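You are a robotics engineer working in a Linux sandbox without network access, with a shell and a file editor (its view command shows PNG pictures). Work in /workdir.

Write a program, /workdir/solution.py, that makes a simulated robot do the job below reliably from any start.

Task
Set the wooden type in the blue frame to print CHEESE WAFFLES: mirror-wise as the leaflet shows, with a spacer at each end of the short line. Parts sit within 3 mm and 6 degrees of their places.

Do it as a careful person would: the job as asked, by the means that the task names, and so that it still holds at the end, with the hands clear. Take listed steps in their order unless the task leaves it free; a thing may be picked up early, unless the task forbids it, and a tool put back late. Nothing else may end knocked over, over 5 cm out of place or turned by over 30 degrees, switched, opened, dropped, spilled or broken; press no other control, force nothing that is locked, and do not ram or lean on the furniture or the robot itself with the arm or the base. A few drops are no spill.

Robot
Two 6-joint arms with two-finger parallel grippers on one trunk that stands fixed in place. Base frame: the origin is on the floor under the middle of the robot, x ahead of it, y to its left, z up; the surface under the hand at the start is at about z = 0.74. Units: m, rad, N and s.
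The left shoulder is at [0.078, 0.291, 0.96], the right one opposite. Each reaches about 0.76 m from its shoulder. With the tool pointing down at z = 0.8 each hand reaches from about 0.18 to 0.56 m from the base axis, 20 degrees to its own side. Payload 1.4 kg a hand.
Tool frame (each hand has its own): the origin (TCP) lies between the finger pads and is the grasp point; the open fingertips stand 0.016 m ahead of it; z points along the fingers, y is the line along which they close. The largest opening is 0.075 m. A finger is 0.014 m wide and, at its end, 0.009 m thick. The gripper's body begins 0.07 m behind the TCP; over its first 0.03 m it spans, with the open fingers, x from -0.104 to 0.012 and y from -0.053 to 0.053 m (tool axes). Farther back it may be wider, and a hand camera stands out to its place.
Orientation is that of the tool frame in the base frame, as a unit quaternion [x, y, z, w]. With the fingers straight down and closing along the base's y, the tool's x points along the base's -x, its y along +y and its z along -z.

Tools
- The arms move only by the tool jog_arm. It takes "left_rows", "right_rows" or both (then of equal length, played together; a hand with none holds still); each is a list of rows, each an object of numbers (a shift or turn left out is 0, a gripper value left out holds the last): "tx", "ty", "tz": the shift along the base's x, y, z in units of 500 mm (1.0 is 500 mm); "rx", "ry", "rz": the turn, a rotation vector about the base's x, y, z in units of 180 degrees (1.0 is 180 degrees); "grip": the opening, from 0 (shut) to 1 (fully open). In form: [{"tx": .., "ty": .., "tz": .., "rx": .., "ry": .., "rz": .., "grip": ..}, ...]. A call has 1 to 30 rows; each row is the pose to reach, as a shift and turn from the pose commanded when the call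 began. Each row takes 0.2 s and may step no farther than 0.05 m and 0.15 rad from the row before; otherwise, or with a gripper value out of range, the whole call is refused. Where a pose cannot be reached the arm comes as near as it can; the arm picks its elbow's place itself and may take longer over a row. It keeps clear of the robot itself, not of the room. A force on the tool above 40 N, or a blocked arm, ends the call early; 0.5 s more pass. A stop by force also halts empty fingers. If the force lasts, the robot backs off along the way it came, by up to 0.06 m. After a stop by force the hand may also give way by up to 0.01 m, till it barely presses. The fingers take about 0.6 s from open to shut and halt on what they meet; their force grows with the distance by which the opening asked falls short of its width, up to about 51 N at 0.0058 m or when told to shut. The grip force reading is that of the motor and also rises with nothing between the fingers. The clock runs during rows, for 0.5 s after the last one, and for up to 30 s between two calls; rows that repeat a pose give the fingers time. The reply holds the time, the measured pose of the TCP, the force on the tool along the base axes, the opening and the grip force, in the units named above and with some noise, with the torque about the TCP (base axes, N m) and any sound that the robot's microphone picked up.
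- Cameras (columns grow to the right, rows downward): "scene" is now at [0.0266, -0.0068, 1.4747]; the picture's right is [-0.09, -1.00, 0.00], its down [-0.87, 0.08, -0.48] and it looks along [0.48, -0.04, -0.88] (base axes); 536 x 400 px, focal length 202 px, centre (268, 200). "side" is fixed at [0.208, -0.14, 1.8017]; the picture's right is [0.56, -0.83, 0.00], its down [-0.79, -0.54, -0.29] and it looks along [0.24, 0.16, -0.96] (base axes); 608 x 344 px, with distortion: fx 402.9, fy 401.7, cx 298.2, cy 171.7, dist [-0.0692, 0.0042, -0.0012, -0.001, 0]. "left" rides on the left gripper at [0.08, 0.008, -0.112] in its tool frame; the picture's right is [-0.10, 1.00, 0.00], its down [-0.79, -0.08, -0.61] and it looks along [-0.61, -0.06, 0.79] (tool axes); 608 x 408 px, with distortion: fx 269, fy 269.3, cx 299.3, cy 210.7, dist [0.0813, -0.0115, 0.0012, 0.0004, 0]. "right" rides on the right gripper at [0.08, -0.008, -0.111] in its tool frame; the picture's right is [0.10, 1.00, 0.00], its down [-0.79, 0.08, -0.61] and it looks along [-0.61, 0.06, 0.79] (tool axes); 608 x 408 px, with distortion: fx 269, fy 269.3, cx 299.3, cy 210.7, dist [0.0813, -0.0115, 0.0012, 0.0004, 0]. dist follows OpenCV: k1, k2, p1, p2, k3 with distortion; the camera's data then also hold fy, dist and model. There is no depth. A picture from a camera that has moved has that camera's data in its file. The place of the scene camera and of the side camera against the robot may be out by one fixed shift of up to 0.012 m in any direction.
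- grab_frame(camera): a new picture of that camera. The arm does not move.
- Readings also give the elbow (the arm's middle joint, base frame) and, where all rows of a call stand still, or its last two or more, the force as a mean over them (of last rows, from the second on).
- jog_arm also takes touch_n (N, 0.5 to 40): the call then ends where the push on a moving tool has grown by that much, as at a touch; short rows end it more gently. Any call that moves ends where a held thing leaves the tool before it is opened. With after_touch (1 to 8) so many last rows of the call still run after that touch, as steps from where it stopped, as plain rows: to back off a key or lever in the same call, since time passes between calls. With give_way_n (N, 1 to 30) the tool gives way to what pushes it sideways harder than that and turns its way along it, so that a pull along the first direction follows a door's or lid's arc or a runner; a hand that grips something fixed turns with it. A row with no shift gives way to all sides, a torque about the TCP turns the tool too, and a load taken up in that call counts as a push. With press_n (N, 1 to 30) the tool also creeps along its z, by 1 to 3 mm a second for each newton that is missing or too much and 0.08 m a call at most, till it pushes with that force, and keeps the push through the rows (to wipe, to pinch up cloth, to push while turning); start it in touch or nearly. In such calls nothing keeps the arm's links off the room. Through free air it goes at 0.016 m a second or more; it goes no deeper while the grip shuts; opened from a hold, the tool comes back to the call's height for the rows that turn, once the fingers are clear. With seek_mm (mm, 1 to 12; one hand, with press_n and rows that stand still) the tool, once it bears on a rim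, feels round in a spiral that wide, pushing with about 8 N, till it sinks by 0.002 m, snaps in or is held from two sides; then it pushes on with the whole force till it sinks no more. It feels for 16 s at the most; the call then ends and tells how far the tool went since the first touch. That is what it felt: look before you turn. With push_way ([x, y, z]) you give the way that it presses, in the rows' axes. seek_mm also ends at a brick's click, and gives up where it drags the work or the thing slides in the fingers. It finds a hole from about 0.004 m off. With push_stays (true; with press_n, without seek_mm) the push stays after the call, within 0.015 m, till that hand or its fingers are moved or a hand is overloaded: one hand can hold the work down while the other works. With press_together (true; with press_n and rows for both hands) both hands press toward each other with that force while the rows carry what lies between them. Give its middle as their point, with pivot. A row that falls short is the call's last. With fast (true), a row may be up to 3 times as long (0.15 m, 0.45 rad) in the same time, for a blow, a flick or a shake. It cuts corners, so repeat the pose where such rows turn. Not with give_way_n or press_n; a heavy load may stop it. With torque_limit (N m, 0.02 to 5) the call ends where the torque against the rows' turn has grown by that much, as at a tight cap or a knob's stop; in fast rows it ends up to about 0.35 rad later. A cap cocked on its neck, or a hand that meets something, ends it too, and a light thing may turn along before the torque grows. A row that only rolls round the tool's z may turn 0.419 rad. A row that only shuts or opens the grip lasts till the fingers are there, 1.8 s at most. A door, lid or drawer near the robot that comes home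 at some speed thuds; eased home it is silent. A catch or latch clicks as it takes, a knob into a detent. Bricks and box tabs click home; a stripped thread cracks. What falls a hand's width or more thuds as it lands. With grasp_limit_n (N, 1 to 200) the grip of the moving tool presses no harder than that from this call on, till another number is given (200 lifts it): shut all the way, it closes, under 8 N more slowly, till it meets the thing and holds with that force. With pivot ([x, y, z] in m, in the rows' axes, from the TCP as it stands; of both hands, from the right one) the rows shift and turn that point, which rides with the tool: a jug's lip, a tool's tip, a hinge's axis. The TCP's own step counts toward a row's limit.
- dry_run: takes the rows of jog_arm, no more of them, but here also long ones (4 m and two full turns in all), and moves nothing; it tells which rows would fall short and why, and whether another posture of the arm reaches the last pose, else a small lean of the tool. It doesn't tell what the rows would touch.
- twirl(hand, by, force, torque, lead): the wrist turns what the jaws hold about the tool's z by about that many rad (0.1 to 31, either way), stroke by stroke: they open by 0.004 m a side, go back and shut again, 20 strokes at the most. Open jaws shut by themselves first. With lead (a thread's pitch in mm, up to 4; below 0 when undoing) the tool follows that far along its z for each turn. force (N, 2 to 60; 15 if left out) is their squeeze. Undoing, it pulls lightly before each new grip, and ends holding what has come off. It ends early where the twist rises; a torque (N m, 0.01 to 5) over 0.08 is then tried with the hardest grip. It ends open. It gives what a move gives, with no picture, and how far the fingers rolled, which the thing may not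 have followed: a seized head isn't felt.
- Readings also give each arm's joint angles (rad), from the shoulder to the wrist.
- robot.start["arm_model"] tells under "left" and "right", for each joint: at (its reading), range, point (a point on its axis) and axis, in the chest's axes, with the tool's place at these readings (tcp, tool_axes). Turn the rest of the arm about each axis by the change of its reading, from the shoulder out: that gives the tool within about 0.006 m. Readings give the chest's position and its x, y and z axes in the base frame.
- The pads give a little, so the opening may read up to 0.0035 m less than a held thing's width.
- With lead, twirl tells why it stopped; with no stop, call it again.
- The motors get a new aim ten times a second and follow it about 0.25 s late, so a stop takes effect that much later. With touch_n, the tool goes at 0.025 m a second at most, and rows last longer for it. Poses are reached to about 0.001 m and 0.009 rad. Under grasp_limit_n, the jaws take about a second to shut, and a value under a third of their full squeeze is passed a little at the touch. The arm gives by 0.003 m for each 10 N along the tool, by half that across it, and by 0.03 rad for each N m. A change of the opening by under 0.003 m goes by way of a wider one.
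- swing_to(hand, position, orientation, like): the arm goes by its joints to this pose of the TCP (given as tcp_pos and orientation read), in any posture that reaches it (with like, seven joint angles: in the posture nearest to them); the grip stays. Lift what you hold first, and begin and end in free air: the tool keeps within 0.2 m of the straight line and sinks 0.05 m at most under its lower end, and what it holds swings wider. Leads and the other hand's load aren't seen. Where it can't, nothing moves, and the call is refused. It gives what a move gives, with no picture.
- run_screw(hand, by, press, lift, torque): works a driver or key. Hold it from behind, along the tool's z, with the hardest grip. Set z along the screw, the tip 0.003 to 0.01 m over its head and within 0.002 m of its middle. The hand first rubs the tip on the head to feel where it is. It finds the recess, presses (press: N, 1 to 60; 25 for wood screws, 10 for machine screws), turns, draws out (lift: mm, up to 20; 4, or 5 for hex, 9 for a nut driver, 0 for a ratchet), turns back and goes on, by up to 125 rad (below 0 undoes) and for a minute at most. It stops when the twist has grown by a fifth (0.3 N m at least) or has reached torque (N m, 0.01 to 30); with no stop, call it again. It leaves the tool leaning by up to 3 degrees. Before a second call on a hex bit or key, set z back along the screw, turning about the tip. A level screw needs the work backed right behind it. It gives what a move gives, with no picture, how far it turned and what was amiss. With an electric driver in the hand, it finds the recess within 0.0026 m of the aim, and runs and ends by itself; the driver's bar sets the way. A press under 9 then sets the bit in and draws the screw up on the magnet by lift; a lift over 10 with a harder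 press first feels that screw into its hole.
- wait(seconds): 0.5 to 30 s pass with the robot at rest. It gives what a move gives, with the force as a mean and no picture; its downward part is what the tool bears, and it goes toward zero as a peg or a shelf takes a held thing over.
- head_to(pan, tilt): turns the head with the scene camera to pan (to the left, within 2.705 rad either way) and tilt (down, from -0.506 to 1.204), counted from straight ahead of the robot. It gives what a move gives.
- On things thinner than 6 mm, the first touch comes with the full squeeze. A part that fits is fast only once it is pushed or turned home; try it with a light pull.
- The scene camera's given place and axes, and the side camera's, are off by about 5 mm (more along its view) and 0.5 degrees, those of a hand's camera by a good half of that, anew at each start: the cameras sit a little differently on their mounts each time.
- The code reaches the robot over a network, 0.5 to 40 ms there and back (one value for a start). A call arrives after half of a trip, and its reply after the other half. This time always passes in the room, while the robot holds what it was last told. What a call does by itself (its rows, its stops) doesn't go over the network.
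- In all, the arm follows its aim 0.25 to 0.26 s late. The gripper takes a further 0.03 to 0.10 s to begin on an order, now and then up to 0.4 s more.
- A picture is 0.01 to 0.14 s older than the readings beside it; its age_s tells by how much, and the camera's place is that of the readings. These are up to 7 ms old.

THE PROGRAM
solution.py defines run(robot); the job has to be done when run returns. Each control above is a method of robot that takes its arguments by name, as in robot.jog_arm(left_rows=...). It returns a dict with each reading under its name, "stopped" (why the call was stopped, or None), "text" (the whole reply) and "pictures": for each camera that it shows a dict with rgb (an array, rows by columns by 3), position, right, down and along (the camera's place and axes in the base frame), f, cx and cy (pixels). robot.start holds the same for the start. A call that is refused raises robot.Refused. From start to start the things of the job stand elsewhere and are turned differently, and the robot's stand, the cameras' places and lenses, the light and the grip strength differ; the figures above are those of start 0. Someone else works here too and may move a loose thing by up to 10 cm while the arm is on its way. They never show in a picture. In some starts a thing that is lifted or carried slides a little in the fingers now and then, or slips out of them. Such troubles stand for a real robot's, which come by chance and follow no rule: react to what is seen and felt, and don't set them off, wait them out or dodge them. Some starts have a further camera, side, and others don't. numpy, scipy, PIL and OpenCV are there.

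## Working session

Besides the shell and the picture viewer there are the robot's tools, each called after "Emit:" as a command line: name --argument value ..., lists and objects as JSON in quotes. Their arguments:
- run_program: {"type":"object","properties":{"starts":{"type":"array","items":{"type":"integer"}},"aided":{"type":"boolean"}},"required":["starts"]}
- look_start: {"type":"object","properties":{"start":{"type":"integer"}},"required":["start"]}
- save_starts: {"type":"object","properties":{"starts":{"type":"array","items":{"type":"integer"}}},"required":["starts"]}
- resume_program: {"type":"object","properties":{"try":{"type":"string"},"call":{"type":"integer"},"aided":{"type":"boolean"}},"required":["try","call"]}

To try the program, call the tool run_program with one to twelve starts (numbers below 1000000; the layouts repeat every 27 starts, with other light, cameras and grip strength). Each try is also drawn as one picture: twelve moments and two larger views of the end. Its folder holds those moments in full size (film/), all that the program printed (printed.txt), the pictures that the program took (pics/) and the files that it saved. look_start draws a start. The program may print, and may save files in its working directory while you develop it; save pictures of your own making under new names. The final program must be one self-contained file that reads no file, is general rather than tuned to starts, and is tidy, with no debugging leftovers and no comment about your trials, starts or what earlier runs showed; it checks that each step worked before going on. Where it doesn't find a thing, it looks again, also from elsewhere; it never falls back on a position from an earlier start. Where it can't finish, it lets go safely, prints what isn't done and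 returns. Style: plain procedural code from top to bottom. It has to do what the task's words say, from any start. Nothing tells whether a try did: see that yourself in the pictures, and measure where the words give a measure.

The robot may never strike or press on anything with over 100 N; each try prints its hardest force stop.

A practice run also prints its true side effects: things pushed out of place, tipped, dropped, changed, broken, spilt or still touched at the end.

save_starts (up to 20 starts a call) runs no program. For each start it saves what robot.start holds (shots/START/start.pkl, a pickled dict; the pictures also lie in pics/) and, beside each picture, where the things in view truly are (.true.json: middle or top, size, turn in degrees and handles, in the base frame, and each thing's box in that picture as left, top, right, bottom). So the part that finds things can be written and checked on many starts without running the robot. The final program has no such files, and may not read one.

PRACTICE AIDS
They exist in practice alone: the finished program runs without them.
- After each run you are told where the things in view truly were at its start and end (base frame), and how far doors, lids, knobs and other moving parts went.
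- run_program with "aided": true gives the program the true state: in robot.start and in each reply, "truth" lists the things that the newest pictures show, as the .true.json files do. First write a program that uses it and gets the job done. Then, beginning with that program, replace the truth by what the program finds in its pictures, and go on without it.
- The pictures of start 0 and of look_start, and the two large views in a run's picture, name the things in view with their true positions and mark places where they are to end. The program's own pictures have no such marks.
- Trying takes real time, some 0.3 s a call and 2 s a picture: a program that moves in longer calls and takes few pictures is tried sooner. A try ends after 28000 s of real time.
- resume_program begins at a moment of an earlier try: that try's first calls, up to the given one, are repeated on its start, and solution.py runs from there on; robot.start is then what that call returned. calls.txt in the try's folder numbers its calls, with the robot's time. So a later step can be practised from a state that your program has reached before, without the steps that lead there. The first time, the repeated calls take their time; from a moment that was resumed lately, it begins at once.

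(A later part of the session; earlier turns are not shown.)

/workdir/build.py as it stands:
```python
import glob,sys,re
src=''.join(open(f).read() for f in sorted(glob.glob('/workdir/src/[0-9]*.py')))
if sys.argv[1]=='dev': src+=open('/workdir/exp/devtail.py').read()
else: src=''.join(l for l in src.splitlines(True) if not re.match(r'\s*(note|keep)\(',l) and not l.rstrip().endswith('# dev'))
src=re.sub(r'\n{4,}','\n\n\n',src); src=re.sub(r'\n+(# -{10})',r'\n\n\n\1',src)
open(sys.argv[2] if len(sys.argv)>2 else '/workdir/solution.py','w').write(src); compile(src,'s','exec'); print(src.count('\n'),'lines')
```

```bash
cd /workdir; cat src/60_parts.py src/70_survey.py
```

```text
# ---------------------------------------------------------------- the type

def arc(x, y, wide, tall, first, last, pieces):
    return [(x + wide * np.cos(a), y + tall * np.sin(a)) for a in np.radians(np.linspace(first, last, pieces + 1))]


# The middle lines of the letters' strokes (mm), as they print. O, P and U are spare type.
GLYPHS = {
    "A": [[(-7.1, -9.2), (-0.8, 9.2)], [(0.8, 9.2), (7.1, -9.2)], [(-4, -4.6), (4, -4.6)]],
    "C": [arc(0.7, 0, 6.7, 9.4, 45, 315, 12)],
    "E": [[(5.5, 9.4), (-5.5, 9.4), (-5.5, -9.4), (5.5, -9.4)], [(-5.5, 0), (3.1, 0)]],
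    "F": [[(5.5, 9.4), (-5.5, 9.4), (-5.5, -9.4)], [(-5.5, 0), (3.1, 0)]],
    "H": [[(-5.8, 9.4), (-5.8, -9.4)], [(5.8, 9.4), (5.8, -9.4)], [(-5.8, 0), (5.8, 0)]],
    "L": [[(-5.5, 9.4), (-5.5, -9.4), (5.5, -9.4)]],
    "O": [arc(0, 0, 6.7, 9.4, 0, 360, 16)],
    "P": [[(-5.5, -9.4), (-5.5, 9.4)] + arc(0.6, 4.2, 5.2, 5.2, 90, -90, 7) + [(-5.5, -1)]],
    "S": [arc(0, 4.8, 5.3, 4.6, 35, 255, 7) + arc(0, -4.8, 5.3, 4.6, 75, -145, 7)],
    "U": [[(-6, 9.4)] + arc(0, -3, 6, 6.4, 180, 360, 7) + [(6, 9.4)]],
    "W": [[(-7.8, 9.2), (-4.3, -9.2)], [(-3.9, -9.2), (0, 7), (3.9, -9.2)], [(4.3, -9.2), (7.8, 9.2)]],
}
EITHER_WAY = "HS_"
FACES = [(1, 3, 7, 5), (0, 2, 6, 4), (2, 3, 7, 6), (0, 1, 5, 4), (4, 5, 7, 6), (0, 1, 3, 2)]
NORMALS = np.array([(1, 0, 0), (-1, 0, 0), (0, 1, 0), (0, -1, 0), (0, 0, 1), (0, 0, -1)])
FINE = 4


def make_shape(size, lines):
    """A part's corners, and its mirrored letter as a set of prisms."""
    corners = np.array([(x, y, z) for z in (0, 1) for y in (-0.5, 0.5) for x in (-0.5, 0.5)]) * size
    prisms, stretch = [], 1.17
    for line in lines:
        points = np.array(line) * (-1e-3, 1e-3 / stretch)
            along = (b - a) / np.linalg.norm(b - a) * 0.00165
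            across, cap = along[::-1] * (-1, 1), along * (1 if np.linalg.norm(b - a) > 0.005 else 0.3)
            quad = np.array([a - cap + across, b + cap + across, b + cap - across, a - cap - across]) * (1, stretch)
            prisms.append([(x, y, z) for z in (size[2], size[2] + RELIEF) for x, y in quad])
    return dict(size=size, height=size[2] + RELIEF * len(lines[:1]), corners=corners,
                letter=np.array(prisms).reshape(-1, 8, 3))


SHAPES = {"_": make_shape(SPACER, []), **{kind: make_shape(BLOCK, lines) for kind, lines in GLYPHS.items()}}


def blot(polygons, yaw):
    """Polygons, turned by yaw, drawn on a 37 x 37 grid of millimetres."""
    image = np.zeros((37 * FINE, 37 * FINE), np.float32)
    for polygon in polygons:
        at = (apply(turn(2, yaw), polygon)[:, :2] * 1000 + 18.5) * FINE - 0.5
        cv2.fillConvexPoly(image, np.round(at * 16).astype(np.int32), 1, shift=4)
    return cv2.resize(image, (37, 37), interpolation=cv2.INTER_AREA)


YAWS = np.radians(np.arange(0, 360, 6))


def box_masks(x, y, wide, tall):
    """A rectangle (mm) at every yaw, as weights that take the mean over it."""
    corners = (rectangle((wide / 2, tall / 2), y, 1)[:4] + (x, 0, 0)) / 1000
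    masks = np.array([blot([corners], yaw).ravel() for yaw in YAWS])
    return masks / masks.sum(1, keepdims=True)


FACE = box_masks(0, 0, 19.5, 25)
INK = np.array([[blur(blot(SHAPES[kind]["letter"][:, 4:], yaw), 0.7).ravel() for yaw in YAWS] for kind in GLYPHS])
INK_MEAN = (INK * FACE).sum(-1, keepdims=True)
INK_FILTERS = (INK_MEAN - INK) * FACE / np.sqrt(((INK - INK_MEAN)**2 * FACE).sum(-1, keepdims=True))
SPACER_FACE = plane(np.linspace(-0.003, 0.003, 3), np.linspace(-0.011, 0.011, 8), SPACER[2]).reshape(-1, 3)
SPACER_TOP = box_masks(0, 0, 7.5, 24)[:30]
SPACER_STEPS = np.array(
    [box_masks(3.3 * s, 0, 2, 22) - box_masks(7.7 * s, 0, 2, 22) for s in (1, -1)]
    + [box_masks(0, 11.6 * s, 7, 2) - box_masks(0, 16.4 * s, 7, 2) for s in (1, -1)]
    + [box_masks(7.7 * s, 0, 2, 22) - box_masks(12 * s, 0, 2, 22) for s in (1, -1)])[:, :30]


def woody(rgb):
    return (warmth(rgb) > 0.04) & (rgb[..., 1] > 0.68 * rgb[..., 0]) & (rgb[..., 0] > 55)


def patches_at(image, likely):
    """The 37 x 37 patches around every other likely pixel, in batches."""
    chequer = np.indices(likely.shape).sum(0) % 2 == 0
    rows, columns = np.nonzero((likely & chequer)[18:-18, 18:-18])
    windows = np.lib.stride_tricks.sliding_window_view(np.ascontiguousarray(image), (37, 37))
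    for first in range(0, len(rows), 2000):
        r, c = rows[first:first + 2000], columns[first:first + 2000]
        yield r + 18, c + 18, windows[r, c].reshape(len(r), -1)


def letter_hits(view, usable, least=0.81):
    """Dark letters on wood, in a view from above with a pixel to the millimetre."""
    hits, likely = [], usable & (cv2.blur(np.float32(woody(view)), (19, 19)) > 0.2)
    for rows, columns, patches in patches_at(view[..., 0], likely):
        deviation = np.sqrt(np.maximum(patches**2 @ FACE.T - (patches @ FACE.T)**2, 0) + 60)
        scores = (patches @ INK_FILTERS.reshape(-1, 37 * 37).T).reshape(len(rows), -1, len(YAWS)) / deviation[:, None]
        for i in np.flatnonzero(scores.max((1, 2)) > least):
            kind, yaw = np.unravel_index(scores[i].argmax(), scores[i].shape)
            colours = view[rows[i] - 18:rows[i] + 19, columns[i] - 18:columns[i] + 19].reshape(-1, 3)
            ink = np.average(colours, 0, FACE[yaw] * (INK[kind, yaw] > 0.7))
            wood = np.average(colours, 0, FACE[yaw] * (INK[kind, yaw] < 0.1))
            # A tray's corner looks much like an L, but its wood is less yellow.
            yellow = warmth(wood[[1, 1, 2]]) > np.interp(scores[i].max(), (0.86, 0.9), (0.075, 0.02))
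            if woody(wood) and yellow and ink[0] < 0.75 * wood[0]:
                hits.append((scores[i].max(), list(GLYPHS)[kind], columns[i], rows[i], YAWS[yaw]))
    return hits


def spacer_hits(view, usable):
    """A spacer's top is an even, grey or white rectangle, brighter than what borders it on all four sides."""
    bright, hits = np.log(view[..., 0] + 0.3 * view[..., 2] + 20), []
    ridge = cv2.morphologyEx(blur(bright, 1.5), cv2.MORPH_TOPHAT, np.ones((19, 19), np.uint8))
    plain = (np.abs(warmth(blur(view, 2))) < 0.11) & (view[..., 0] > 95)
    for rows, columns, patches in patches_at(bright, usable & plain & (cv2.erode(ridge, np.ones((5, 5))) > 0.04)):
        steps = (patches @ SPACER_STEPS.reshape(-1, 37 * 37).T).reshape(len(rows), 6, -1)
        steps = np.minimum(steps[:, :4].min(1), 1.5 * (steps[:, :2] - steps[:, 4:]).min(1))
        uneven = np.sqrt(np.maximum(patches**2 @ SPACER_TOP.T - (patches @ SPACER_TOP.T)**2, 0))
        scores = steps / (np.abs(steps) + uneven + 0.015)
        hits += [(scores[i].max(), "_", columns[i], rows[i], YAWS[scores[i].argmax()])
                 for i in np.flatnonzero(scores.max(1) > 0.62)]
    return hits


def read_parts(job, pic, centre, half):
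    """The loose, upright parts that a picture shows around a centre."""
    xs, ys = (np.arange(c - h, c + h, 0.001) for c, h in zip(centre, half))
    points = plane(xs, ys, RIM + 0.002)
    where, eye = project(pic, points), pic["pose"][:3, 3]
    view = sample(pic["rgb"], where)
    usable = (cv2.blur(sample(pic["free"], where), (25, 25)) > 0.96) & on_table(job, points)
    usable &= np.hypot(*np.meshgrid(xs - eye[0], ys - eye[1])) < max(1.25 * (eye[2] - RIM), 0.17)
    usable &= outside(job["frame"], FRAME_HALF, points) > 0.003
    against_table = on_table(job, eye + (points - eye) * (eye[2] - TABLE) / (eye[2] - RIM))
    hits, parts = sorted(spacer_hits(view, usable & against_table)) + sorted(letter_hits(view, usable)), []
    for score, kind, column, row, yaw in hits[::-1]:
        top = points[row, column]
        if all(np.linalg.norm(top - part["top"]) > 0.021 for part in parts):
            doubt = np.interp(score, (0.66, 0.7, 0.85), (15, 0.6, 0))
            parts.append(dict(kind=kind, score=score, doubt=doubt, top=top, yaw=yaw))
    for part in parts:
        floor = floor_under(job, part["top"])
        ray = part.pop("top") - eye
        top = eye + ray * (floor + SHAPES[part["kind"]]["height"] - eye[2]) / ray[2]
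        part["pose"] = level(top[0], top[1], floor, part.pop("yaw"))
    return parts


def floor_under(job, point):
    return TRAY if any(outside(*tray, point) < -0.002 for tray in job["trays"]) else TABLE


def draw(pic, shape, pose, box):
    """Numbers the part's faces, its letter's flanks and its letter's top, FINE times finer than the picture."""
    left, top, width, height = box
    labels = np.zeros((height * FINE, width * FINE), np.uint8)
    corners, prisms = (np.round(((pixels(pic, apply(pose, shape[key])) - (left, top) + 0.5) * FINE - 0.5) * 16)
                       .astype(np.int32) for key in ("corners", "letter"))
    eye = inv(pose)[:3, 3]
    for index, face in enumerate(FACES):
        if (eye - shape["corners"][face[0]]) @ NORMALS[index] > 0:
            cv2.fillConvexPoly(labels, corners[list(face)], index + 1, shift=4)
    if eye[2] > shape["size"][2]:
        for prism in prisms:
            cv2.fillConvexPoly(labels, cv2.convexHull(prism), 7, shift=4)
        for prism in prisms:
            cv2.fillConvexPoly(labels, prism[4:], 8, shift=4)
    return labels


def shrink(image, sigma):
    return blur(cv2.resize(image, None, fx=1 / FINE, fy=1 / FINE, interpolation=cv2.INTER_AREA), sigma)


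def compare(pic, shape, pose, soft):
    """Colours a drawing of the part from the picture, and tells what the drawing leaves unexplained."""
    at, pad = pixels(pic, apply(pose, shape["corners"])), int(8 + 3 * soft)
    low = np.maximum(np.floor(at.min(0)).astype(int) - pad, 0)
    high = np.minimum(np.ceil(at.max(0)).astype(int) + pad, pic["free"].shape[::-1])
    if (high - low).min() < 2 * pad or (high - low).max() > 260:
        return None
    box, cut = (*low, *(high - low)), np.s_[low[1]:high[1], low[0]:high[0]]
    image, sigma = blur(pic["rgb"][cut], max(soft, 0.1)), np.hypot(soft, 0.6)
    labels = draw(pic, shape, pose, box)
    shown = 1 + np.flatnonzero(np.bincount(labels.ravel())[1:] > 20)
    if not len(shown):
        return None
    cover = np.stack([shrink(np.float32(labels == label), sigma) for label in shown], -1)
    inside = cover.sum(-1)
    if (inside * pic["free"][cut]).sum() < 0.4 * inside.sum():
        return None
    around = np.float32(blur(inside, 1 + soft / 2) < 0.03) + np.float32(1e-6)
    ground = blur(image * around[..., None], 2.5 + soft) / blur(around, 2.5 + soft)[..., None]
    weight = ((blur(inside, 1) > 0.03) * pic["free"][cut]).ravel()
    flat = cover.reshape(inside.size, -1)
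    slopes = [(flat * (ramp[:, None] - ramp @ flat / flat.sum(0)))[:, shown < 7]
              for ramp in np.indices(inside.shape).reshape(2, -1) / 30]
    basis, target = np.hstack([flat] + slopes), (image - ground * (1 - inside)[..., None]).reshape(-1, 3)
    damping = np.diag(np.r_[np.full(len(shown), 0.01), np.full(basis.shape[1] - len(shown), 0.5)])
    colours = np.linalg.solve((basis.T * weight) @ basis + damping, (basis.T * weight) @ target)
    palette = np.zeros((256, 1, 4), np.float32)
    palette[shown, 0] = np.c_[colours[:len(shown)], np.ones(len(shown))]

    def paint(other):
        painted = shrink(cv2.LUT(cv2.merge([draw(pic, shape, other, box)] * 4), palette), sigma)
        return (painted[..., :3] + ground * (1 - painted[..., 3:])).reshape(-1, 3)

    return dict(miss=target - basis @ colours, weight=weight, paint=paint, bare=(image - ground).reshape(-1, 3))


def fit_part(pic, kind, guess, spread, softs=(2, 1.2, 0.6, 0, 0)):
    """Moves a part from a guessed pose till its drawing matches the picture. The spread says how far
    it may be off, along and about its own axes."""
    shape, x, spread = SHAPES[kind], np.zeros(6), np.array(spread)
    top = shift(0, 0, shape["size"][2])
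    start = inv(pic["pose"]) @ guess @ top
    nudges = np.diag(np.repeat((0.002, 0.1), 3) * start[2, 3])
    for soft in softs:
        match = compare(pic, shape, start @ twist(x) @ inv(top), soft)
        if match is None:
            return None
        slopes = np.stack([(match["paint"](start @ twist(x + nudge) @ inv(top))
                            - match["paint"](start @ twist(x - nudge) @ inv(top))) / (2 * nudge.sum())
                           for nudge in nudges], -1)
        error, weight = (match["miss"]**2).sum(1), match["weight"]
        noise = 6 * max(np.median(error[weight > 0]), 12)
        weighted = (slopes * (weight / (noise + error) / (1 + soft**2))[:, None, None]).reshape(-1, 6)
        information = weighted.T @ slopes.reshape(-1, 6) + np.diag(spread**-2.0)
        x = x + np.linalg.solve(information, weighted.T @ match["miss"].ravel() - x / spread**2)
    explained = 1 - error @ weight / ((match["bare"]**2).sum(1) @ weight + 1)
    return dict(pose=pic["pose"] @ start @ twist(x) @ inv(top), explained=explained)


def metal_share(pic, points):
    """The share of each set of points, along the last axis but one, that shows as bare metal."""
    colours = sample(pic["rgb"], project(pic, points))
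    return ((np.abs(warmth(colours) - 0.03) < 0.13) & (colours[..., 1] > 45)).mean(-1)


def match_spacer(pic, expected):
    """The pose near an expected one at which a spacer's metal top and visible edges show best, and how well."""
    corners, eye = SHAPES["_"]["corners"], (inv(expected) @ pic["pose"])[:3, 3]
    towards = [(eye - corners[face[0]]) @ normal / np.linalg.norm(eye) for face, normal in zip(FACES, NORMALS)]
    pairs = sorted({tuple(sorted(pair)) for face, share in zip(FACES, towards) if share > 0.25
                    for pair in zip(face, face[1:] + face[:1])})
    points = np.array([np.linspace(corners[a], corners[b], 10)[1:-1] for a, b in pairs])
    on_top = np.array([a >= 4 for a, _ in pairs])
    bright = blur(np.log(pic["rgb"].mean(2) + 20), 0.7)
    slopes = np.dstack(np.gradient(bright)[::-1]) * pic["free"][..., None]
    span, best = np.arange(-0.012, 0.0121, 0.0005), (0, expected)
    shifts = plane(span, span, 0).reshape(-1, 1, 3)
    for yaw in np.arange(-0.32, 0.321, 0.04):
        at = project(pic, apply(expected, shifts[:, None] + apply(turn(2, yaw), points)))
        along = at[len(at) // 2, :, -1] - at[len(at) // 2, :, 0]
        length = np.linalg.norm(along, axis=1)
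        across, weights = along[:, ::-1] * (1, -1) / length[:, None], length**0.5 * (0.5 + 0.5 * on_top)
        steps = np.abs((sample(slopes, at.reshape(len(at), -1, 2)).reshape(at.shape).mean(2) * across).sum(-1))
        scores = np.exp(np.log(steps / (steps + 0.02) + 0.05) @ weights / weights.sum())
        scores *= metal_share(pic, apply(expected, shifts + apply(turn(2, yaw), SPACER_FACE)))**2
        if scores.max() > best[0]:
            best = scores.max(), expected @ level(*shifts[scores.argmax(), 0], yaw)
    return best


def pinpoint(pic, kind, expected):
    """Measures a part that should stand within a centimetre of a pose; None if it does not show there."""
    if kind == "_":
        score, pose = match_spacer(pic, shift(0, 0, -0.003) @ expected)
        note("  pinpoint", round(score, 2), (step(pose, expected)[[0, 1, 2, 5]] * 1e3).round())
        return pose if score > 0.62 else None
    span, hits = np.arange(-32, 33) / 1000, []
    for z in (-0.006, 0, 0.005):
        view = sample(pic["rgb"], project(pic, apply(expected, plane(span, span, SHAPES[kind]["height"] + z))))
        hits += [hit + (z,) for hit in letter_hits(view, np.ones(view.shape[:2], bool), 0.72)]
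    if not hits or max(hits)[1] != kind:
        return None
    _, _, column, row, yaw, z = max(hits)
    yaw = max(yaw + np.array(ways_round(kind)), key=np.cos)
    guess = expected @ level(span[column], span[row], z, yaw)
    fit = fit_part(pic, kind, guess, (0.004, 0.004, 0.003, 0.005, 0.005, 0.1))
    note("  pinpoint", fit and round(fit["explained"], 2), fit and (step(fit["pose"], expected)[[0, 1, 2, 5]] * 1e3).round())
    if fit is None or fit["explained"] < 0.6:
        return None
    bevel = 0.007 * (pic["pose"] - fit["pose"])[:3, 3]
    return level(*fit["pose"][:3, 3] + bevel, heading(fit["pose"]))


def hide(pic, kind, pose):
    """A copy of the picture with a part masked out."""
    cover = np.zeros(pic["free"].shape, np.uint8)
    corners = project(pic, apply(pose, SHAPES[kind]["corners"] * (1, 1, 1.07)))
    cv2.fillConvexPoly(cover, cv2.convexHull(corners.astype(np.int32)), 1)
    return dict(pic, free=pic["free"] * (1 - cv2.dilate(cover, np.ones((5, 5), np.uint8))))

# ---------------------------------------------------------------- finding the parts

def on_table(job, points):
    """Whether points lie where loose parts can be: on the table, outside the leaflet."""
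    behind, along, _ = np.moveaxis(apply(inv(job["leaflet"]), points), -1, 0)
    x, y = points[..., 0] - job["frame"][0, 3], points[..., 1]
    return (((behind < -0.008) | (np.abs(along) > LEAFLET_HALF + 0.3 * behind))
            & (x > -0.19) & (x < 0.36) & (y > job["wall"] + 0.02) & (y < job["left"] + 0.02))


def covering_views(robot, job, arm, cells, times):
    """A few tool poses from which the camera sees each of the cells so many times, nearly from above."""
    aims = job["dice"].permutation(cells)[:30]
    poses, seen = vantages(robot, job, arm, aims, cells, 0.025)
    eyes = (poses @ arm["mount"])[:, :3, 3]
    need, chosen = np.full(len(cells), float(times)), []
    while len(poses) and len(chosen) < 10:
        gains = seen @ need**2
        best = gains.argmax()
        if gains[best] <= 0.015 * len(cells) * times:
            break
        chosen.append(poses[best])
        need = np.maximum(need - seen[best], 0)
        seen[np.linalg.norm(eyes - eyes[best], axis=1) < 0.05] = False
    return sorted(chosen, key=lambda pose: inverse(arm["side"], pose)[5])


def merge(parts, new):
    """Enters a sighting in a list of parts, in place of a poorer sighting of the same thing."""
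    same = [part for part in parts
            if apart(part["pose"], new["pose"]) < (0.032 if part["kind"] == new["kind"] else 0.019)]
    if all(part["score"] + (part["kind"] != "_") < new["score"] + (new["kind"] != "_") for part in same):
        parts[:] = [part for part in parts if not any(part is other for other in same)] + [new]


def search(robot, job, centre, half, times):
    """Maps the parts within a rectangle anew, with the cameras of both hands."""
    def inside(points):
        return (np.abs(points[..., :2] - centre) < half).all(-1)

    cells = plane(job["frame"][0, 3] + np.arange(-0.16, 0.36, 0.02), np.arange(-0.8, 0.7, 0.02), RIM).reshape(-1, 3)
    cells, found = cells[on_table(job, cells) & inside(cells)], []
    for arm in sorted(job["arms"], key=lambda arm: arm["parked"]):
        own = cells[cells[:, 1] * arm["side"] >= 0]
        for pose in covering_views(robot, job, arm, own, times) if len(own) else ():
            if go(robot, job, arm, pose, FULL_GAP):
                for part in read_parts(job, look(robot, job, arm), centre, np.add(half, 0.04)):
                    merge(found, part)
    for part in job["parts"]:
        if not inside(part["pose"][:3, 3]):
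            merge(found, dict(part, score=0.5))
    job["parts"] = found
    note("map", " ".join(f"{p['kind']}{p['score']:.2f}" for p in found if p["score"] != 0.5))
    keep("map", job=job)


def survey(robot, job, beyond=0.0):
    search(robot, job, job["frame"][:2, 3] + (0.07, 0), np.add((0.22, 0.48), beyond), 2)


def notice(job, pic, centre):
    """Brings the map up to date around a place, and returns the parts that were seen there."""
    seen = read_parts(job, pic, centre, (0.1, 0.1))
    for part in seen:
        merge(job["parts"], dict(part, score=part["score"] + 0.3))
    return seen
```

```bash
cd /workdir; python3 build.py final && python3 exp/lint.py solution.py; cp -r src src_039; cp solution.py final_039.py; grep -n "note(\|keep(\|# dev\|open(" solution.py
```

```text
1740 lines
unused top []
unused keys []
long []
no doc ['turn', 'blend', 'look']
```

Emit:
run_program --starts '[753,751,741,729,730,731,733,737,739,744,754,742]'

```text
start 753: the program ran to its end; ended at 1119 s after 614 calls; force stops 0; side effects: none; picture: runs/039_start753/film.png
truly, at the start (base frame, m): type frame middle [0.45, -0.136, 0.751], turned -151.0 degrees; letter c block middle [0.361, -0.518, 0.752], turned -170.0 degrees; letter h block middle [0.529, -0.383, 0.757], turned -167.0 degrees; letter e block middle [0.319, 0.007, 0.752], turned 23.0 degrees; letter e block middle [0.488, -0.451, 0.757], turned 160.0 degrees; letter s block middle [0.623, -0.372, 0.752], turned 130.0 degrees; letter e block middle [0.381, 0.261, 0.752], turned -32.0 degrees; letter w block middle [0.418, 0.04, 0.757], turned -7.0 degrees; letter a block middle [0.481, 0.229, 0.752], turned 101.0 degrees; letter f block middle [0.416, -0.504, 0.752],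 turned 109.0 degrees; letter f block middle [0.435, 0.247, 0.752], turned -2.0 degrees; letter l block middle [0.463, -0.366, 0.757], turned 120.0 degrees; letter e block middle [0.614, 0.238, 0.752], turned -79.0 degrees; letter s block middle [0.408, -0.388, 0.757], turned -96.0 degrees; metal spacer middle [0.442, -0.44, 0.755], turned -28.0 degrees; metal spacer middle [0.505, 0.065, 0.755], turned 97.0 degrees
truly, at the end (base frame, m): type frame middle [0.45, -0.136, 0.751], turned -151.0 degrees; letter c block middle [0.414, -0.188, 0.764], turned -151.0 degrees; letter h block middle [0.433, -0.177, 0.764], turned -151.0 degrees; letter e block middle [0.51, -0.134, 0.764], turned -151.0 degrees; letter e block middle [0.452, -0.166, 0.764], turned -151.0 degrees; letter s block middle [0.494, -0.081, 0.764], turned -151.0 degrees; letter e block middle [0.472, -0.155, 0.764], turned -151.0 degrees; letter w block middle [0.378, -0.146, 0.764], turned -151.0 degrees; letter a block middle [0.397, -0.135, 0.764], turned -151.0 degrees; letter f block middle [0.436, -0.114, 0.764], turned -151.0 degrees; letter f block middle [0.417, -0.124, 0.764], turned -151.0 degrees; letter l block middle [0.455, -0.103, 0.764], turned -151.0 degrees; letter e block middle [0.474, -0.092, 0.764], turned -151.0 degrees; letter s block middle [0.491, -0.145, 0.764], turned 29.0 degrees; metal spacer middle [0.399, -0.195, 0.762], turned 29.0 degrees; metal spacer middle [0.524, -0.125, 0.762], turned 29.0 degrees
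Both lines are set.

start 751: the program ran to its end; ended at 1168 s after 636 calls; force stops 0; side effects: none; picture: runs/039_start751/film.png
truly, at the start (base frame, m): type frame middle [0.503, -0.127, 0.751], turned -67.0 degrees; letter c block middle [0.485, -0.487, 0.752], turned -174.0 degrees; letter h block middle [0.658, -0.318, 0.752], turned -159.0 degrees; letter e block middle [0.37, -0.017, 0.752], turned -114.0 degrees; letter e block middle [0.424, -0.512, 0.752], turned -120.0 degrees; letter s block middle [0.537, -0.366, 0.757], turned -20.0 degrees; letter e block middle [0.534, 0.288, 0.752], turned -126.0 degrees; letter w block middle [0.655, -0.118, 0.752], turned -43.0 degrees; letter a block middle [0.627, -0.025, 0.752], turned 82.0 degrees; letter f block middle [0.371, -0.308, 0.752], turned -38.0 degrees; letter f block middle [0.499, 0.339, 0.752], turned 137.0 degrees; letter l block middle [0.63, -0.186, 0.752], turned 20.0 degrees; letter e block middle [0.364, 0.161, 0.752], turned 157.0 degrees; letter s block middle [0.45, -0.392, 0.757], turned 81.0 degrees; metal spacer middle [0.494, -0.312, 0.755], turned 61.0 degrees; metal spacer middle [0.666, 0.25, 0.75], turned 3.0 degrees
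truly, at the end (base frame, m): type frame middle [0.503, -0.127, 0.751], turned -66.0 degrees; letter c block middle [0.55, -0.168, 0.764], turned -67.0 degrees; letter h block middle [0.541, -0.148, 0.764], turned -67.0 degrees; letter e block middle [0.524, -0.107, 0.764], turned -67.0 degrees; letter e block middle [0.533, -0.127, 0.764], turned -67.0 degrees; letter s block middle [0.452, -0.078, 0.764], turned -67.0 degrees; letter e block middle [0.461, -0.099, 0.764], turned -66.0 degrees; letter w block middle [0.505, -0.199, 0.764], turned -66.0 degrees; letter a block middle [0.496, -0.179, 0.764], turned -67.0 degrees; letter f block middle [0.488, -0.159, 0.764], turned -67.0 degrees; letter f block middle [0.479, -0.139, 0.764], turned -67.0 degrees; letter l block middle [0.47, -0.119, 0.764], turned -66.0 degrees; letter e block middle [0.506, -0.067, 0.764], turned -67.0 degrees; letter s block middle [0.515, -0.087, 0.764], turned -67.0 degrees; metal spacer middle [0.556, -0.183, 0.762], turned 113.0 degrees; metal spacer middle [0.5, -0.052, 0.762], turned -67.0 degrees
Both lines are set.

start 741: the program ran to its end; ended at 1169 s after 610 calls; force stops 0; side effects: none; picture: runs/039_start741/film.png
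truly, at the start (base frame, m): type frame middle [0.505, 0.029, 0.751], turned -102.0 degrees; letter c block middle [0.666, -0.355, 0.752], turned -58.0 degrees; letter h block middle [0.503, -0.2, 0.757], turned -158.0 degrees; letter e block middle [0.369, 0.236, 0.752], turned -26.0 degrees; letter e block middle [0.618, -0.005, 0.752], turned 164.0 degrees; letter s block middle [0.533, -0.279, 0.757], turned 164.0 degrees; letter e block middle [0.438, 0.234, 0.757], turned -69.0 degrees; letter w block middle [0.383, -0.001, 0.752], turned 99.0 degrees; letter a block middle [0.647, 0.063, 0.752], turned -143.0 degrees; letter f block middle [0.634, -0.213, 0.752], turned -149.0 degrees; letter f block middle [0.382, 0.097, 0.752], turned 5.0 degrees; letter l block middle [0.5, -0.404, 0.752], turned -74.0 degrees; letter e block middle [0.618, -0.069, 0.752], turned 127.0 degrees; letter s block middle [0.526, -0.113, 0.752], turned 89.0 degrees; metal spacer middle [0.445, -0.213, 0.755], turned -127.0 degrees; metal spacer middle [0.562, 0.223, 0.755], turned 22.0 degrees
truly, at the end (base frame, m): type frame middle [0.505, 0.029, 0.751], turned -102.0 degrees; letter c block middle [0.52, -0.031, 0.764], turned -101.0 degrees; letter h block middle [0.524, -0.01, 0.764], turned -101.0 degrees; letter e block middle [0.534, 0.033, 0.764], turned -101.0 degrees; letter e block middle [0.542, 0.077, 0.764], turned -101.0 degrees; letter s block middle [0.538, 0.055, 0.764], turned 79.0 degrees; letter e block middle [0.529, 0.012, 0.764], turned -101.0 degrees; letter w block middle [0.465, -0.031, 0.764], turned -102.0 degrees; letter a block middle [0.47, -0.01, 0.764], turned -102.0 degrees; letter f block middle [0.478, 0.033, 0.764], turned -102.0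 degrees; letter f block middle [0.474, 0.012, 0.764], turned -102.0 degrees; letter l block middle [0.483, 0.055, 0.764], turned -102.0 degrees; letter e block middle [0.487, 0.077, 0.764], turned -102.0 degrees; letter s block middle [0.492, 0.099, 0.764], turned 77.0 degrees; metal spacer middle [0.517, -0.047, 0.762], turned -102.0 degrees; metal spacer middle [0.545, 0.093, 0.762], turned -100.0 degrees
Both lines are set.

start 729: the program ran to its end; ended at 1000 s after 544 calls; force stops 0; side effects: none; picture: runs/039_start729/film.png
truly, at the start (base frame, m): type frame middle [0.381, -0.034, 0.751], turned 95.0 degrees; letter c block middle [0.538, -0.233, 0.752], turned 70.0 degrees; letter h block middle [0.544, -0.376, 0.752], turned -35.0 degrees; letter e block middle [0.28, 0.204, 0.752], turned 179.0 degrees; letter e block middle [0.375, -0.266, 0.757], turned 109.0 degrees; letter s block middle [0.487, -0.135, 0.752], turned -71.0 degrees; letter e block middle [0.577, 0.172, 0.752], turned -176.0 degrees; letter w block middle [0.281, 0.0, 0.752], turned 74.0 degrees; letter a block middle [0.507, 0.03, 0.752], turned -62.0 degrees; letter f block middle [0.326, -0.249, 0.757], turned -84.0 degrees; letter f block middle [0.322, 0.31, 0.752], turned 3.0 degrees; letter l block middle [0.543, -0.168, 0.752], turned -62.0 degrees; letter e block middle [0.598, 0.232, 0.752], turned 172.0 degrees; letter s block middle [0.499, -0.026, 0.752], turned -162.0 degrees; metal spacer middle [0.288, -0.083, 0.75], turned -156.0 degrees; metal spacer middle [0.319, 0.147, 0.755], turned -3.0 degrees
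truly, at the end (base frame, m): type frame middle [0.381, -0.034, 0.751], turned 95.0 degrees; letter c block middle [0.413, -0.087, 0.764], turned -85.0 degrees; letter h block middle [0.41, -0.065, 0.764], turned 95.0 degrees; letter e block middle [0.35, 0.007, 0.764], turned -85.0 degrees; letter e block middle [0.409, -0.044, 0.764], turned -85.0 degrees; letter s block middle [0.404, 0.0, 0.764], turned 95.0 degrees; letter e block middle [0.407, -0.022, 0.764], turned -85.0 degrees; letter w block middle [0.36, -0.103, 0.764], turned -85.0 degrees; letter a block middle [0.358, -0.081, 0.764], turned -85.0 degrees; letter f block middle [0.356, -0.059, 0.764], turned -85.0 degrees; letter f block middle [0.354, -0.037, 0.764], turned -85.0 degrees; letter l block middle [0.352, -0.015, 0.764], turned -85.0 degrees; letter e block middle [0.403, 0.022, 0.764], turned -85.0 degrees; letter s block middle [0.348, 0.029, 0.764], turned -85.0 degrees; metal spacer middle [0.414, -0.104, 0.762], turned -85.0 degrees; metal spacer middle [0.401, 0.039, 0.762], turned -85.0 degrees
Both lines are set.

start 730: the program ran to its end; ended at 1141 s after 603 calls; force stops 0; side effects: none; picture: runs/039_start730/film.png
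truly, at the start (base frame, m): type frame middle [0.438, -0.107, 0.751], turned -91.0 degrees; letter c block middle [0.601, -0.115, 0.752], turned 33.0 degrees; letter h block middle [0.557, -0.497, 0.752], turned -24.0 degrees; letter e block middle [0.327, 0.054, 0.752], turned 80.0 degrees; letter e block middle [0.473, -0.488, 0.752], turned 37.0 degrees; letter s block middle [0.445, -0.326, 0.757], turned -4.0 degrees; letter e block middle [0.547, 0.013, 0.752], turned -101.0 degrees; letter w block middle [0.607, 0.214, 0.752], turned -145.0 degrees; letter a block middle [0.468, 0.318, 0.752], turned 179.0 degrees; letter f block middle [0.345, -0.469, 0.752], turned 57.0 degrees; letter f block middle [0.597, 0.108, 0.752], turned 8.0 degrees; letter l block middle [0.649, -0.31, 0.752], turned -35.0 degrees; letter e block middle [0.547, -0.197, 0.752], turned 41.0 degrees; letter s block middle [0.623, -0.171, 0.752], turned 158.0 degrees; metal spacer middle [0.341, -0.194, 0.75], turned -153.0 degrees; metal spacer middle [0.417, 0.081, 0.755], turned 174.0 degrees
truly, at the end (base frame, m): type frame middle [0.438, -0.107, 0.751], turned -91.0 degrees; letter c block middle [0.464, -0.164, 0.764], turned -91.0 degrees; letter h block middle [0.464, -0.142, 0.764], turned 89.0 degrees; letter e block middle [0.466, -0.054, 0.764], turned -91.0 degrees; letter e block middle [0.465, -0.12, 0.764], turned -91.0 degrees; letter s block middle [0.465, -0.076, 0.764], turned 89.0 degrees; letter e block middle [0.412, -0.064, 0.764], turned -91.0 degrees; letter w block middle [0.41, -0.174, 0.764], turned -91.0 degrees; letter a block middle [0.41, -0.152, 0.764], turned -91.0 degrees; letter f block middle [0.411, -0.13, 0.764], turned -91.0 degrees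; letter f block middle [0.411, -0.108, 0.764], turned -91.0 degrees; letter l block middle [0.411, -0.086, 0.764], turned -91.0 degrees; letter e block middle [0.465, -0.098, 0.764], turned -91.0 degrees; letter s block middle [0.412, -0.042, 0.764], turned 89.0 degrees; metal spacer middle [0.463, -0.18, 0.762], turned 89.0 degrees; metal spacer middle [0.466, -0.037, 0.762], turned 87.0 degrees
Both lines are set.

start 731: the program ran to its end; ended at 1082 s after 586 calls; force stops 0; side effects: none; picture: runs/039_start731/film.png
truly, at the start (base frame, m): type frame middle [0.329, -0.045, 0.751], turned -92.0 degrees; letter c block middle [0.317, -0.439, 0.752], turned -30.0 degrees; letter h block middle [0.441, -0.046, 0.752], turned -69.0 degrees; letter e block middle [0.28, 0.361, 0.752], turned -118.0 degrees; letter e block middle [0.427, -0.313, 0.757], turned 128.0 degrees; letter s block middle [0.226, -0.19, 0.752], turned -37.0 degrees; letter e block middle [0.492, 0.227, 0.752], turned 173.0 degrees; letter w block middle [0.319, 0.168, 0.757], turned -35.0 degrees; letter a block middle [0.484, 0.056, 0.752], turned -154.0 degrees; letter f block middle [0.254, -0.459, 0.752], turned -21.0 degrees; letter f block middle [0.221, -0.039, 0.752], turned 123.0 degrees; letter l block middle [0.434, -0.135, 0.752], turned -127.0 degrees; letter e block middle [0.49, 0.142, 0.752], turned 29.0 degrees; letter s block middle [0.219, -0.257, 0.752], turned -43.0 degrees; metal spacer middle [0.244, -0.137, 0.75], turned 15.0 degrees; metal spacer middle [0.339, 0.331, 0.75], turned -89.0 degrees
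truly, at the end (base frame, m): type frame middle [0.329, -0.045, 0.751], turned -92.0 degrees; letter c block middle [0.355, -0.102, 0.764], turned -92.0 degrees; letter h block middle [0.355, -0.08, 0.764], turned 89.0 degrees; letter e block middle [0.304, -0.001, 0.764], turned -92.0 degrees; letter e block middle [0.356, -0.058, 0.764], turned -91.0 degrees; letter s block middle [0.305, 0.021, 0.764], turned -92.0 degrees; letter e block middle [0.358, 0.008, 0.764], turned -91.0 degrees; letter w block middle [0.3, -0.111, 0.764], turned -92.0 degrees; letter a block middle [0.301, -0.089, 0.764], turned -92.0 degrees; letter f block middle [0.302, -0.067, 0.764], turned -92.0 degrees; letter f block middle [0.302, -0.045, 0.764], turned -92.0 degrees; letter l block middle [0.303, -0.023, 0.764], turned -92.0 degrees; letter e block middle [0.357, -0.036, 0.764], turned -91.0 degrees; letter s block middle [0.358, -0.014, 0.764], turned -91.0 degrees; metal spacer middle [0.359, 0.025, 0.762], turned 89.0 degrees; metal spacer middle [0.354, -0.118, 0.762], turned 88.0 degrees
Both lines are set.

start 733: the program ran to its end; ended at 1264 s after 697 calls; force stops 0; side effects: none; picture: runs/039_start733/film.png
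truly, at the start (base frame, m): type frame middle [0.425, -0.01, 0.751], turned 12.0 degrees; letter c block middle [0.383, -0.353, 0.752], turned 87.0 degrees; letter h block middle [0.533, -0.121, 0.752], turned 90.0 degrees; letter e block middle [0.516, 0.357, 0.752], turned 19.0 degrees; letter e block middle [0.378, -0.203, 0.757], turned 98.0 degrees; letter s block middle [0.387, -0.256, 0.757], turned 42.0 degrees; letter e block middle [0.515, 0.102, 0.752], turned -60.0 degrees; letter w block middle [0.349, 0.214, 0.757], turned 165.0 degrees; letter a block middle [0.406, 0.225, 0.757], turned 86.0 degrees; letter f block middle [0.62, -0.31, 0.752], turned 164.0 degrees; letter f block middle [0.319, 0.378, 0.752], turned -179.0 degrees; letter l block middle [0.342, -0.427, 0.752], turned 142.0 degrees; letter e block middle [0.464, 0.099, 0.752], turned 53.0 degrees; letter s block middle [0.463, -0.23, 0.757], turned 22.0 degrees; metal spacer middle [0.283, -0.01, 0.75], turned -169.0 degrees; metal spacer middle [0.666, 0.327, 0.75], turned -95.0 degrees
truly, at the end (base frame, m): type frame middle [0.425, -0.01, 0.751], turned 12.0 degrees; letter c block middle [0.376, -0.048, 0.764], turned -168.0 degrees; letter h block middle [0.397, -0.044, 0.764], turned 12.0 degrees; letter e block middle [0.483, -0.025, 0.764], turned -168.0 degrees; letter e block middle [0.419, -0.039, 0.764], turned -168.0 degrees; letter s block middle [0.483, 0.03, 0.764], turned 10.0 degrees; letter e block middle [0.461, 0.025, 0.764], turned -168.0 degrees; letter w block middle [0.354, 0.003, 0.764], turned -168.0 degrees; letter a block middle [0.375, 0.007, 0.764], turned -168.0 degrees; letter f block middle [0.418, 0.016, 0.764], turned -168.0 degrees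; letter f block middle [0.397, 0.012, 0.764], turned -168.0 degrees; letter l block middle [0.44, 0.021, 0.764], turned -168.0 degrees; letter e block middle [0.44, -0.034, 0.764], turned -168.0 degrees; letter s block middle [0.462, -0.029, 0.764], turned 12.0 degrees; metal spacer middle [0.359, -0.051, 0.762], turned 12.0 degrees; metal spacer middle [0.5, -0.022, 0.762], turned -168.0 degrees
Both lines are set.

start 737: the program ran to its end; ended at 922 s after 497 calls; force stops 0; side effects: none; picture: runs/039_start737/film.png
truly, at the start (base frame, m): type frame middle [0.338, 0.05, 0.751], turned -90.0 degrees; letter c block middle [0.332, -0.343, 0.752], turned -171.0 degrees; letter h block middle [0.313, -0.17, 0.757], turned 120.0 degrees; letter e block middle [0.473, 0.33, 0.752], turned 56.0 degrees; letter e block middle [0.469, -0.014, 0.752], turned 102.0 degrees; letter s block middle [0.393, -0.356, 0.752], turned -157.0 degrees; letter e block middle [0.479, 0.418, 0.752], turned -174.0 degrees; letter w block middle [0.245, 0.161, 0.752], turned -132.0 degrees; letter a block middle [0.519, 0.218, 0.752], turned -144.0 degrees; letter f block middle [0.229, -0.071, 0.752], turned -171.0 degrees; letter f block middle [0.475, 0.078, 0.752], turned -61.0 degrees; letter l block middle [0.564, -0.228, 0.752], turned 114.0 degrees; letter e block middle [0.468, 0.139, 0.752], turned -26.0 degrees; letter s block middle [0.482, -0.081, 0.752], turned 96.0 degrees; metal spacer middle [0.313, -0.125, 0.755], turned -121.0 degrees; metal spacer middle [0.414, 0.336, 0.755], turned -22.0 degrees
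truly, at the end (base frame, m): type frame middle [0.338, 0.05, 0.751], turned -90.0 degrees; letter c block middle [0.365, -0.006, 0.764], turned -90.0 degrees; letter h block middle [0.365, 0.016, 0.764], turned -90.0 degrees; letter e block middle [0.311, 0.093, 0.764], turned -90.0 degrees; letter e block middle [0.365, 0.06, 0.764], turned -90.0 degrees; letter s block middle [0.365, 0.082, 0.764], turned -90.0 degrees; letter e block middle [0.365, 0.104, 0.764], turned -90.0 degrees; letter w block middle [0.311, -0.017, 0.764], turned -90.0 degrees; letter a block middle [0.311, 0.005, 0.764], turned -90.0 degrees; letter f block middle [0.311, 0.049, 0.764], turned -90.0 degrees; letter f block middle [0.311, 0.027, 0.764], turned -90.0 degrees; letter l block middle [0.311, 0.071, 0.764], turned -90.0 degrees; letter e block middle [0.365, 0.038, 0.764], turned -90.0 degrees; letter s block middle [0.311, 0.115, 0.764], turned -90.0 degrees; metal spacer middle [0.365, -0.023, 0.762], turned -90.0 degrees; metal spacer middle [0.365, 0.121, 0.762], turned 90.0 degrees
Both lines are set.

start 739: the program ran to its end; ended at 1288 s after 729 calls; force stops 0; side effects: none; picture: runs/039_start739/film.png
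truly, at the start (base frame, m): type frame middle [0.447, -0.088, 0.751], turned -97.0 degrees; letter c block middle [0.591, -0.493, 0.752], turned 120.0 degrees; letter h block middle [0.359, -0.466, 0.752], turned 157.0 degrees; letter e block middle [0.549, -0.181, 0.752], turned -177.0 degrees; letter e block middle [0.559, -0.027, 0.752], turned 170.0 degrees; letter s block middle [0.445, -0.372, 0.757], turned 143.0 degrees; letter e block middle [0.407, 0.274, 0.752], turned 160.0 degrees; letter w block middle [0.702, 0.024, 0.752], turned 118.0 degrees; letter a block middle [0.621, 0.098, 0.752], turned -68.0 degrees; letter f block middle [0.591, -0.25, 0.752], turned -30.0 degrees; letter f block middle [0.34, 0.011, 0.752], turned 149.0 degrees; letter l block middle [0.434, -0.285, 0.757], turned 134.0 degrees; letter e block middle [0.416, 0.147, 0.757], turned -163.0 degrees; letter s block middle [0.586, -0.1, 0.752], turned 114.0 degrees; metal spacer middle [0.331, -0.153, 0.75], turned 77.0 degrees; metal spacer middle [0.469, 0.133, 0.755], turned -5.0 degrees
truly, at the end (base frame, m): type frame middle [0.447, -0.088, 0.751], turned -97.0 degrees; letter c block middle [0.468, -0.147, 0.764], turned -97.0 degrees; letter h block middle [0.47, -0.125, 0.764], turned -96.0 degrees; letter e block middle [0.473, -0.104, 0.764], turned -96.0 degrees; letter e block middle [0.426, -0.043, 0.764], turned -97.0 degrees; letter s block middle [0.478, -0.06, 0.764], turned -96.0 degrees; letter e block middle [0.481, -0.038, 0.764], turned -96.0 degrees; letter w block middle [0.413, -0.152, 0.764], turned -97.0 degrees; letter a block middle [0.415, -0.13, 0.764], turned -97.0 degrees; letter f block middle [0.418, -0.108, 0.764], turned -97.0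 degrees; letter f block middle [0.42, -0.086, 0.764], turned -97.0 degrees; letter l block middle [0.423, -0.064, 0.764], turned -97.0 degrees; letter e block middle [0.475, -0.082, 0.764], turned -96.0 degrees; letter s block middle [0.428, -0.021, 0.764], turned 83.0 degrees; metal spacer middle [0.466, -0.164, 0.762], turned 83.0 degrees; metal spacer middle [0.483, -0.02, 0.762], turned -95.0 degrees
Both lines are set.

start 744: the program ran to its end; ended at 1168 s after 623 calls; force stops 0; side effects: none; picture: runs/039_start744/film.png
truly, at the start (base frame, m): type frame middle [0.511, -0.112, 0.751], turned -93.0 degrees; letter c block middle [0.48, -0.244, 0.752], turned 20.0 degrees; letter h block middle [0.586, -0.255, 0.752], turned -39.0 degrees; letter e block middle [0.451, 0.137, 0.757], turned -177.0 degrees; letter e block middle [0.461, -0.317, 0.757], turned 32.0 degrees; letter s block middle [0.662, -0.081, 0.752], turned -45.0 degrees; letter e block middle [0.669, -0.16, 0.752], turned 169.0 degrees; letter w block middle [0.491, 0.083, 0.757], turned -66.0 degrees; letter a block middle [0.436, 0.053, 0.757], turned 4.0 degrees; letter f block middle [0.609, -0.158, 0.752], turned -93.0 degrees; letter f block middle [0.376, -0.044, 0.752], turned -154.0 degrees; letter l block middle [0.45, -0.39, 0.757], turned 114.0 degrees; letter e block middle [0.45, 0.228, 0.752], turned 61.0 degrees; letter s block middle [0.709, -0.484, 0.752], turned 176.0 degrees; metal spacer middle [0.403, -0.243, 0.75], turned -107.0 degrees; metal spacer middle [0.55, 0.24, 0.75], turned -83.0 degrees
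truly, at the end (base frame, m): type frame middle [0.51, -0.112, 0.751], turned -93.0 degrees; letter c block middle [0.534, -0.169, 0.764], turned -93.0 degrees; letter h block middle [0.535, -0.147, 0.764], turned 87.0 degrees; letter e block middle [0.538, -0.103, 0.764], turned -93.0 degrees; letter e block middle [0.537, -0.125, 0.764], turned -93.0 degrees; letter s block middle [0.486, -0.046, 0.764], turned -93.0 degrees; letter e block middle [0.485, -0.068, 0.764], turned -93.0 degrees; letter w block middle [0.48, -0.178, 0.764], turned -93.0 degrees; letter a block middle [0.481, -0.156, 0.764], turned -93.0 degrees; letter f block middle [0.483, -0.112, 0.764], turned -93.0 degrees; letter f block middle [0.482, -0.134, 0.764], turned -93.0 degrees; letter l block middle [0.485, -0.09, 0.764], turned -93.0 degrees; letter e block middle [0.54, -0.059, 0.764], turned -93.0 degrees; letter s block middle [0.539, -0.081, 0.764], turned -93.0 degrees; metal spacer middle [0.534, -0.186, 0.762], turned -93.0 degrees; metal spacer middle [0.541, -0.043, 0.762], turned -93.0 degrees
Both lines are set.

start 754: the program ran to its end; ended at 1231 s after 689 calls; force stops 0; side effects: none; picture: runs/039_start754/film.png
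truly, at the start (base frame, m): type frame middle [0.338, -0.15, 0.751], turned -90.0 degrees; letter c block middle [0.59, -0.366, 0.752], turned -114.0 degrees; letter h block middle [0.219, -0.227, 0.752], turned 169.0 degrees; letter e block middle [0.519, 0.15, 0.752], turned -179.0 degrees; letter e block middle [0.36, -0.383, 0.757], turned -145.0 degrees; letter s block middle [0.274, -0.273, 0.752], turned -75.0 degrees; letter e block middle [0.524, 0.094, 0.752], turned 113.0 degrees; letter w block middle [0.305, 0.259, 0.752], turned 46.0 degrees; letter a block middle [0.454, -0.091, 0.752], turned -31.0 degrees; letter f block middle [0.577, -0.418, 0.752], turned 166.0 degrees; letter f block middle [0.444, -0.234, 0.752], turned -135.0 degrees; letter l block middle [0.22, -0.082, 0.752], turned -155.0 degrees; letter e block middle [0.238, -0.033, 0.752], turned -74.0 degrees; letter s block middle [0.496, -0.261, 0.752], turned -79.0 degrees; metal spacer middle [0.228, -0.273, 0.75], turned -39.0 degrees; metal spacer middle [0.52, 0.044, 0.75], turned 142.0 degrees
truly, at the end (base frame, m): type frame middle [0.338, -0.15, 0.751], turned -90.0 degrees; letter c block middle [0.365, -0.206, 0.764], turned -90.0 degrees; letter h block middle [0.365, -0.184, 0.764], turned -90.0 degrees; letter e block middle [0.365, -0.14, 0.764], turned -90.0 degrees; letter e block middle [0.365, -0.162, 0.764], turned -90.0 degrees; letter s block middle [0.311, -0.085, 0.764], turned 90.0 degrees; letter e block middle [0.365, -0.096, 0.764], turned -90.0 degrees; letter w block middle [0.311, -0.217, 0.764], turned -90.0 degrees; letter a block middle [0.311, -0.195, 0.764], turned -90.0 degrees; letter f block middle [0.311, -0.151, 0.764], turned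 -90.0 degrees; letter f block middle [0.311, -0.173, 0.764], turned -90.0 degrees; letter l block middle [0.311, -0.129, 0.764], turned -90.0 degrees; letter e block middle [0.311, -0.107, 0.764], turned -90.0 degrees; letter s block middle [0.365, -0.118, 0.764], turned 90.0 degrees; metal spacer middle [0.365, -0.08, 0.762], turned -90.0 degrees; metal spacer middle [0.365, -0.223, 0.762], turned 90.0 degrees
Both lines are set.

start 742: the program ran to its end; ended at 1156 s after 610 calls; force stops 0; side effects: none; picture: runs/039_start742/film.png
truly, at the start (base frame, m): type frame middle [0.438, 0.039, 0.751], turned -91.0 degrees; letter c block middle [0.599, -0.334, 0.752], turned 2.0 degrees; letter h block middle [0.605, -0.04, 0.752], turned 131.0 degrees; letter e block middle [0.441, 0.354, 0.752], turned 172.0 degrees; letter e block middle [0.396, -0.19, 0.757], turned 47.0 degrees; letter s block middle [0.488, -0.406, 0.752], turned -14.0 degrees; letter e block middle [0.337, 0.088, 0.752], turned -73.0 degrees; letter w block middle [0.562, 0.412, 0.752], turned -148.0 degrees; letter a block middle [0.426, 0.199, 0.757], turned 176.0 degrees; letter f block middle [0.606, -0.226, 0.752], turned 144.0 degrees; letter f block middle [0.342, 0.022, 0.752], turned -161.0 degrees; letter l block middle [0.543, 0.046, 0.752], turned -150.0 degrees; letter e block middle [0.322, 0.18, 0.752], turned 37.0 degrees; letter s block middle [0.611, 0.103, 0.752], turned 29.0 degrees; metal spacer middle [0.477, -0.224, 0.755], turned -47.0 degrees; metal spacer middle [0.628, 0.247, 0.75], turned 93.0 degrees
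truly, at the end (base frame, m): type frame middle [0.438, 0.038, 0.751], turned -91.0 degrees; letter c block middle [0.464, -0.018, 0.764], turned -91.0 degrees; letter h block middle [0.465, 0.004, 0.764], turned 89.0 degrees; letter e block middle [0.467, 0.092, 0.764], turned -91.0 degrees; letter e block middle [0.412, 0.082, 0.764], turned -91.0 degrees; letter s block middle [0.466, 0.07, 0.764], turned 89.0 degrees; letter e block middle [0.465, 0.026, 0.764], turned -91.0 degrees; letter w block middle [0.41, -0.028, 0.764], turned -91.0 degrees; letter a block middle [0.41, -0.006, 0.764], turned -91.0 degrees; letter f block middle [0.411, 0.038, 0.764], turned -91.0 degrees; letter f block middle [0.411, 0.016, 0.764], turned -91.0 degrees; letter l block middle [0.412, 0.06, 0.764], turned -91.0 degrees; letter e block middle [0.465, 0.048, 0.764], turned -91.0 degrees; letter s block middle [0.412, 0.104, 0.764], turned -91.0 degrees; metal spacer middle [0.464, -0.035, 0.762], turned 89.0 degrees; metal spacer middle [0.466, 0.108, 0.762], turned -91.0 degrees
Both lines are set.
```

```bash
cd /workdir; cmp solution.py final_039.py && echo "solution.py = final_039"; python3 exp/lint.py solution.py; ls runs | tail -13; ls runs/039_start739; cat runs/039_start739/printed.txt
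```

```text
solution.py = final_039
unused top []
unused keys []
long []
no doc ['turn', 'blend', 'look']
038_start788
039_start729
039_start730
039_start731
039_start733
039_start737
039_start739
039_start741
039_start742
039_start744
039_start751
039_start753
039_start754
calls.txt
film
film.png
pics
printed.txt
solution.py
Both lines are set.
```

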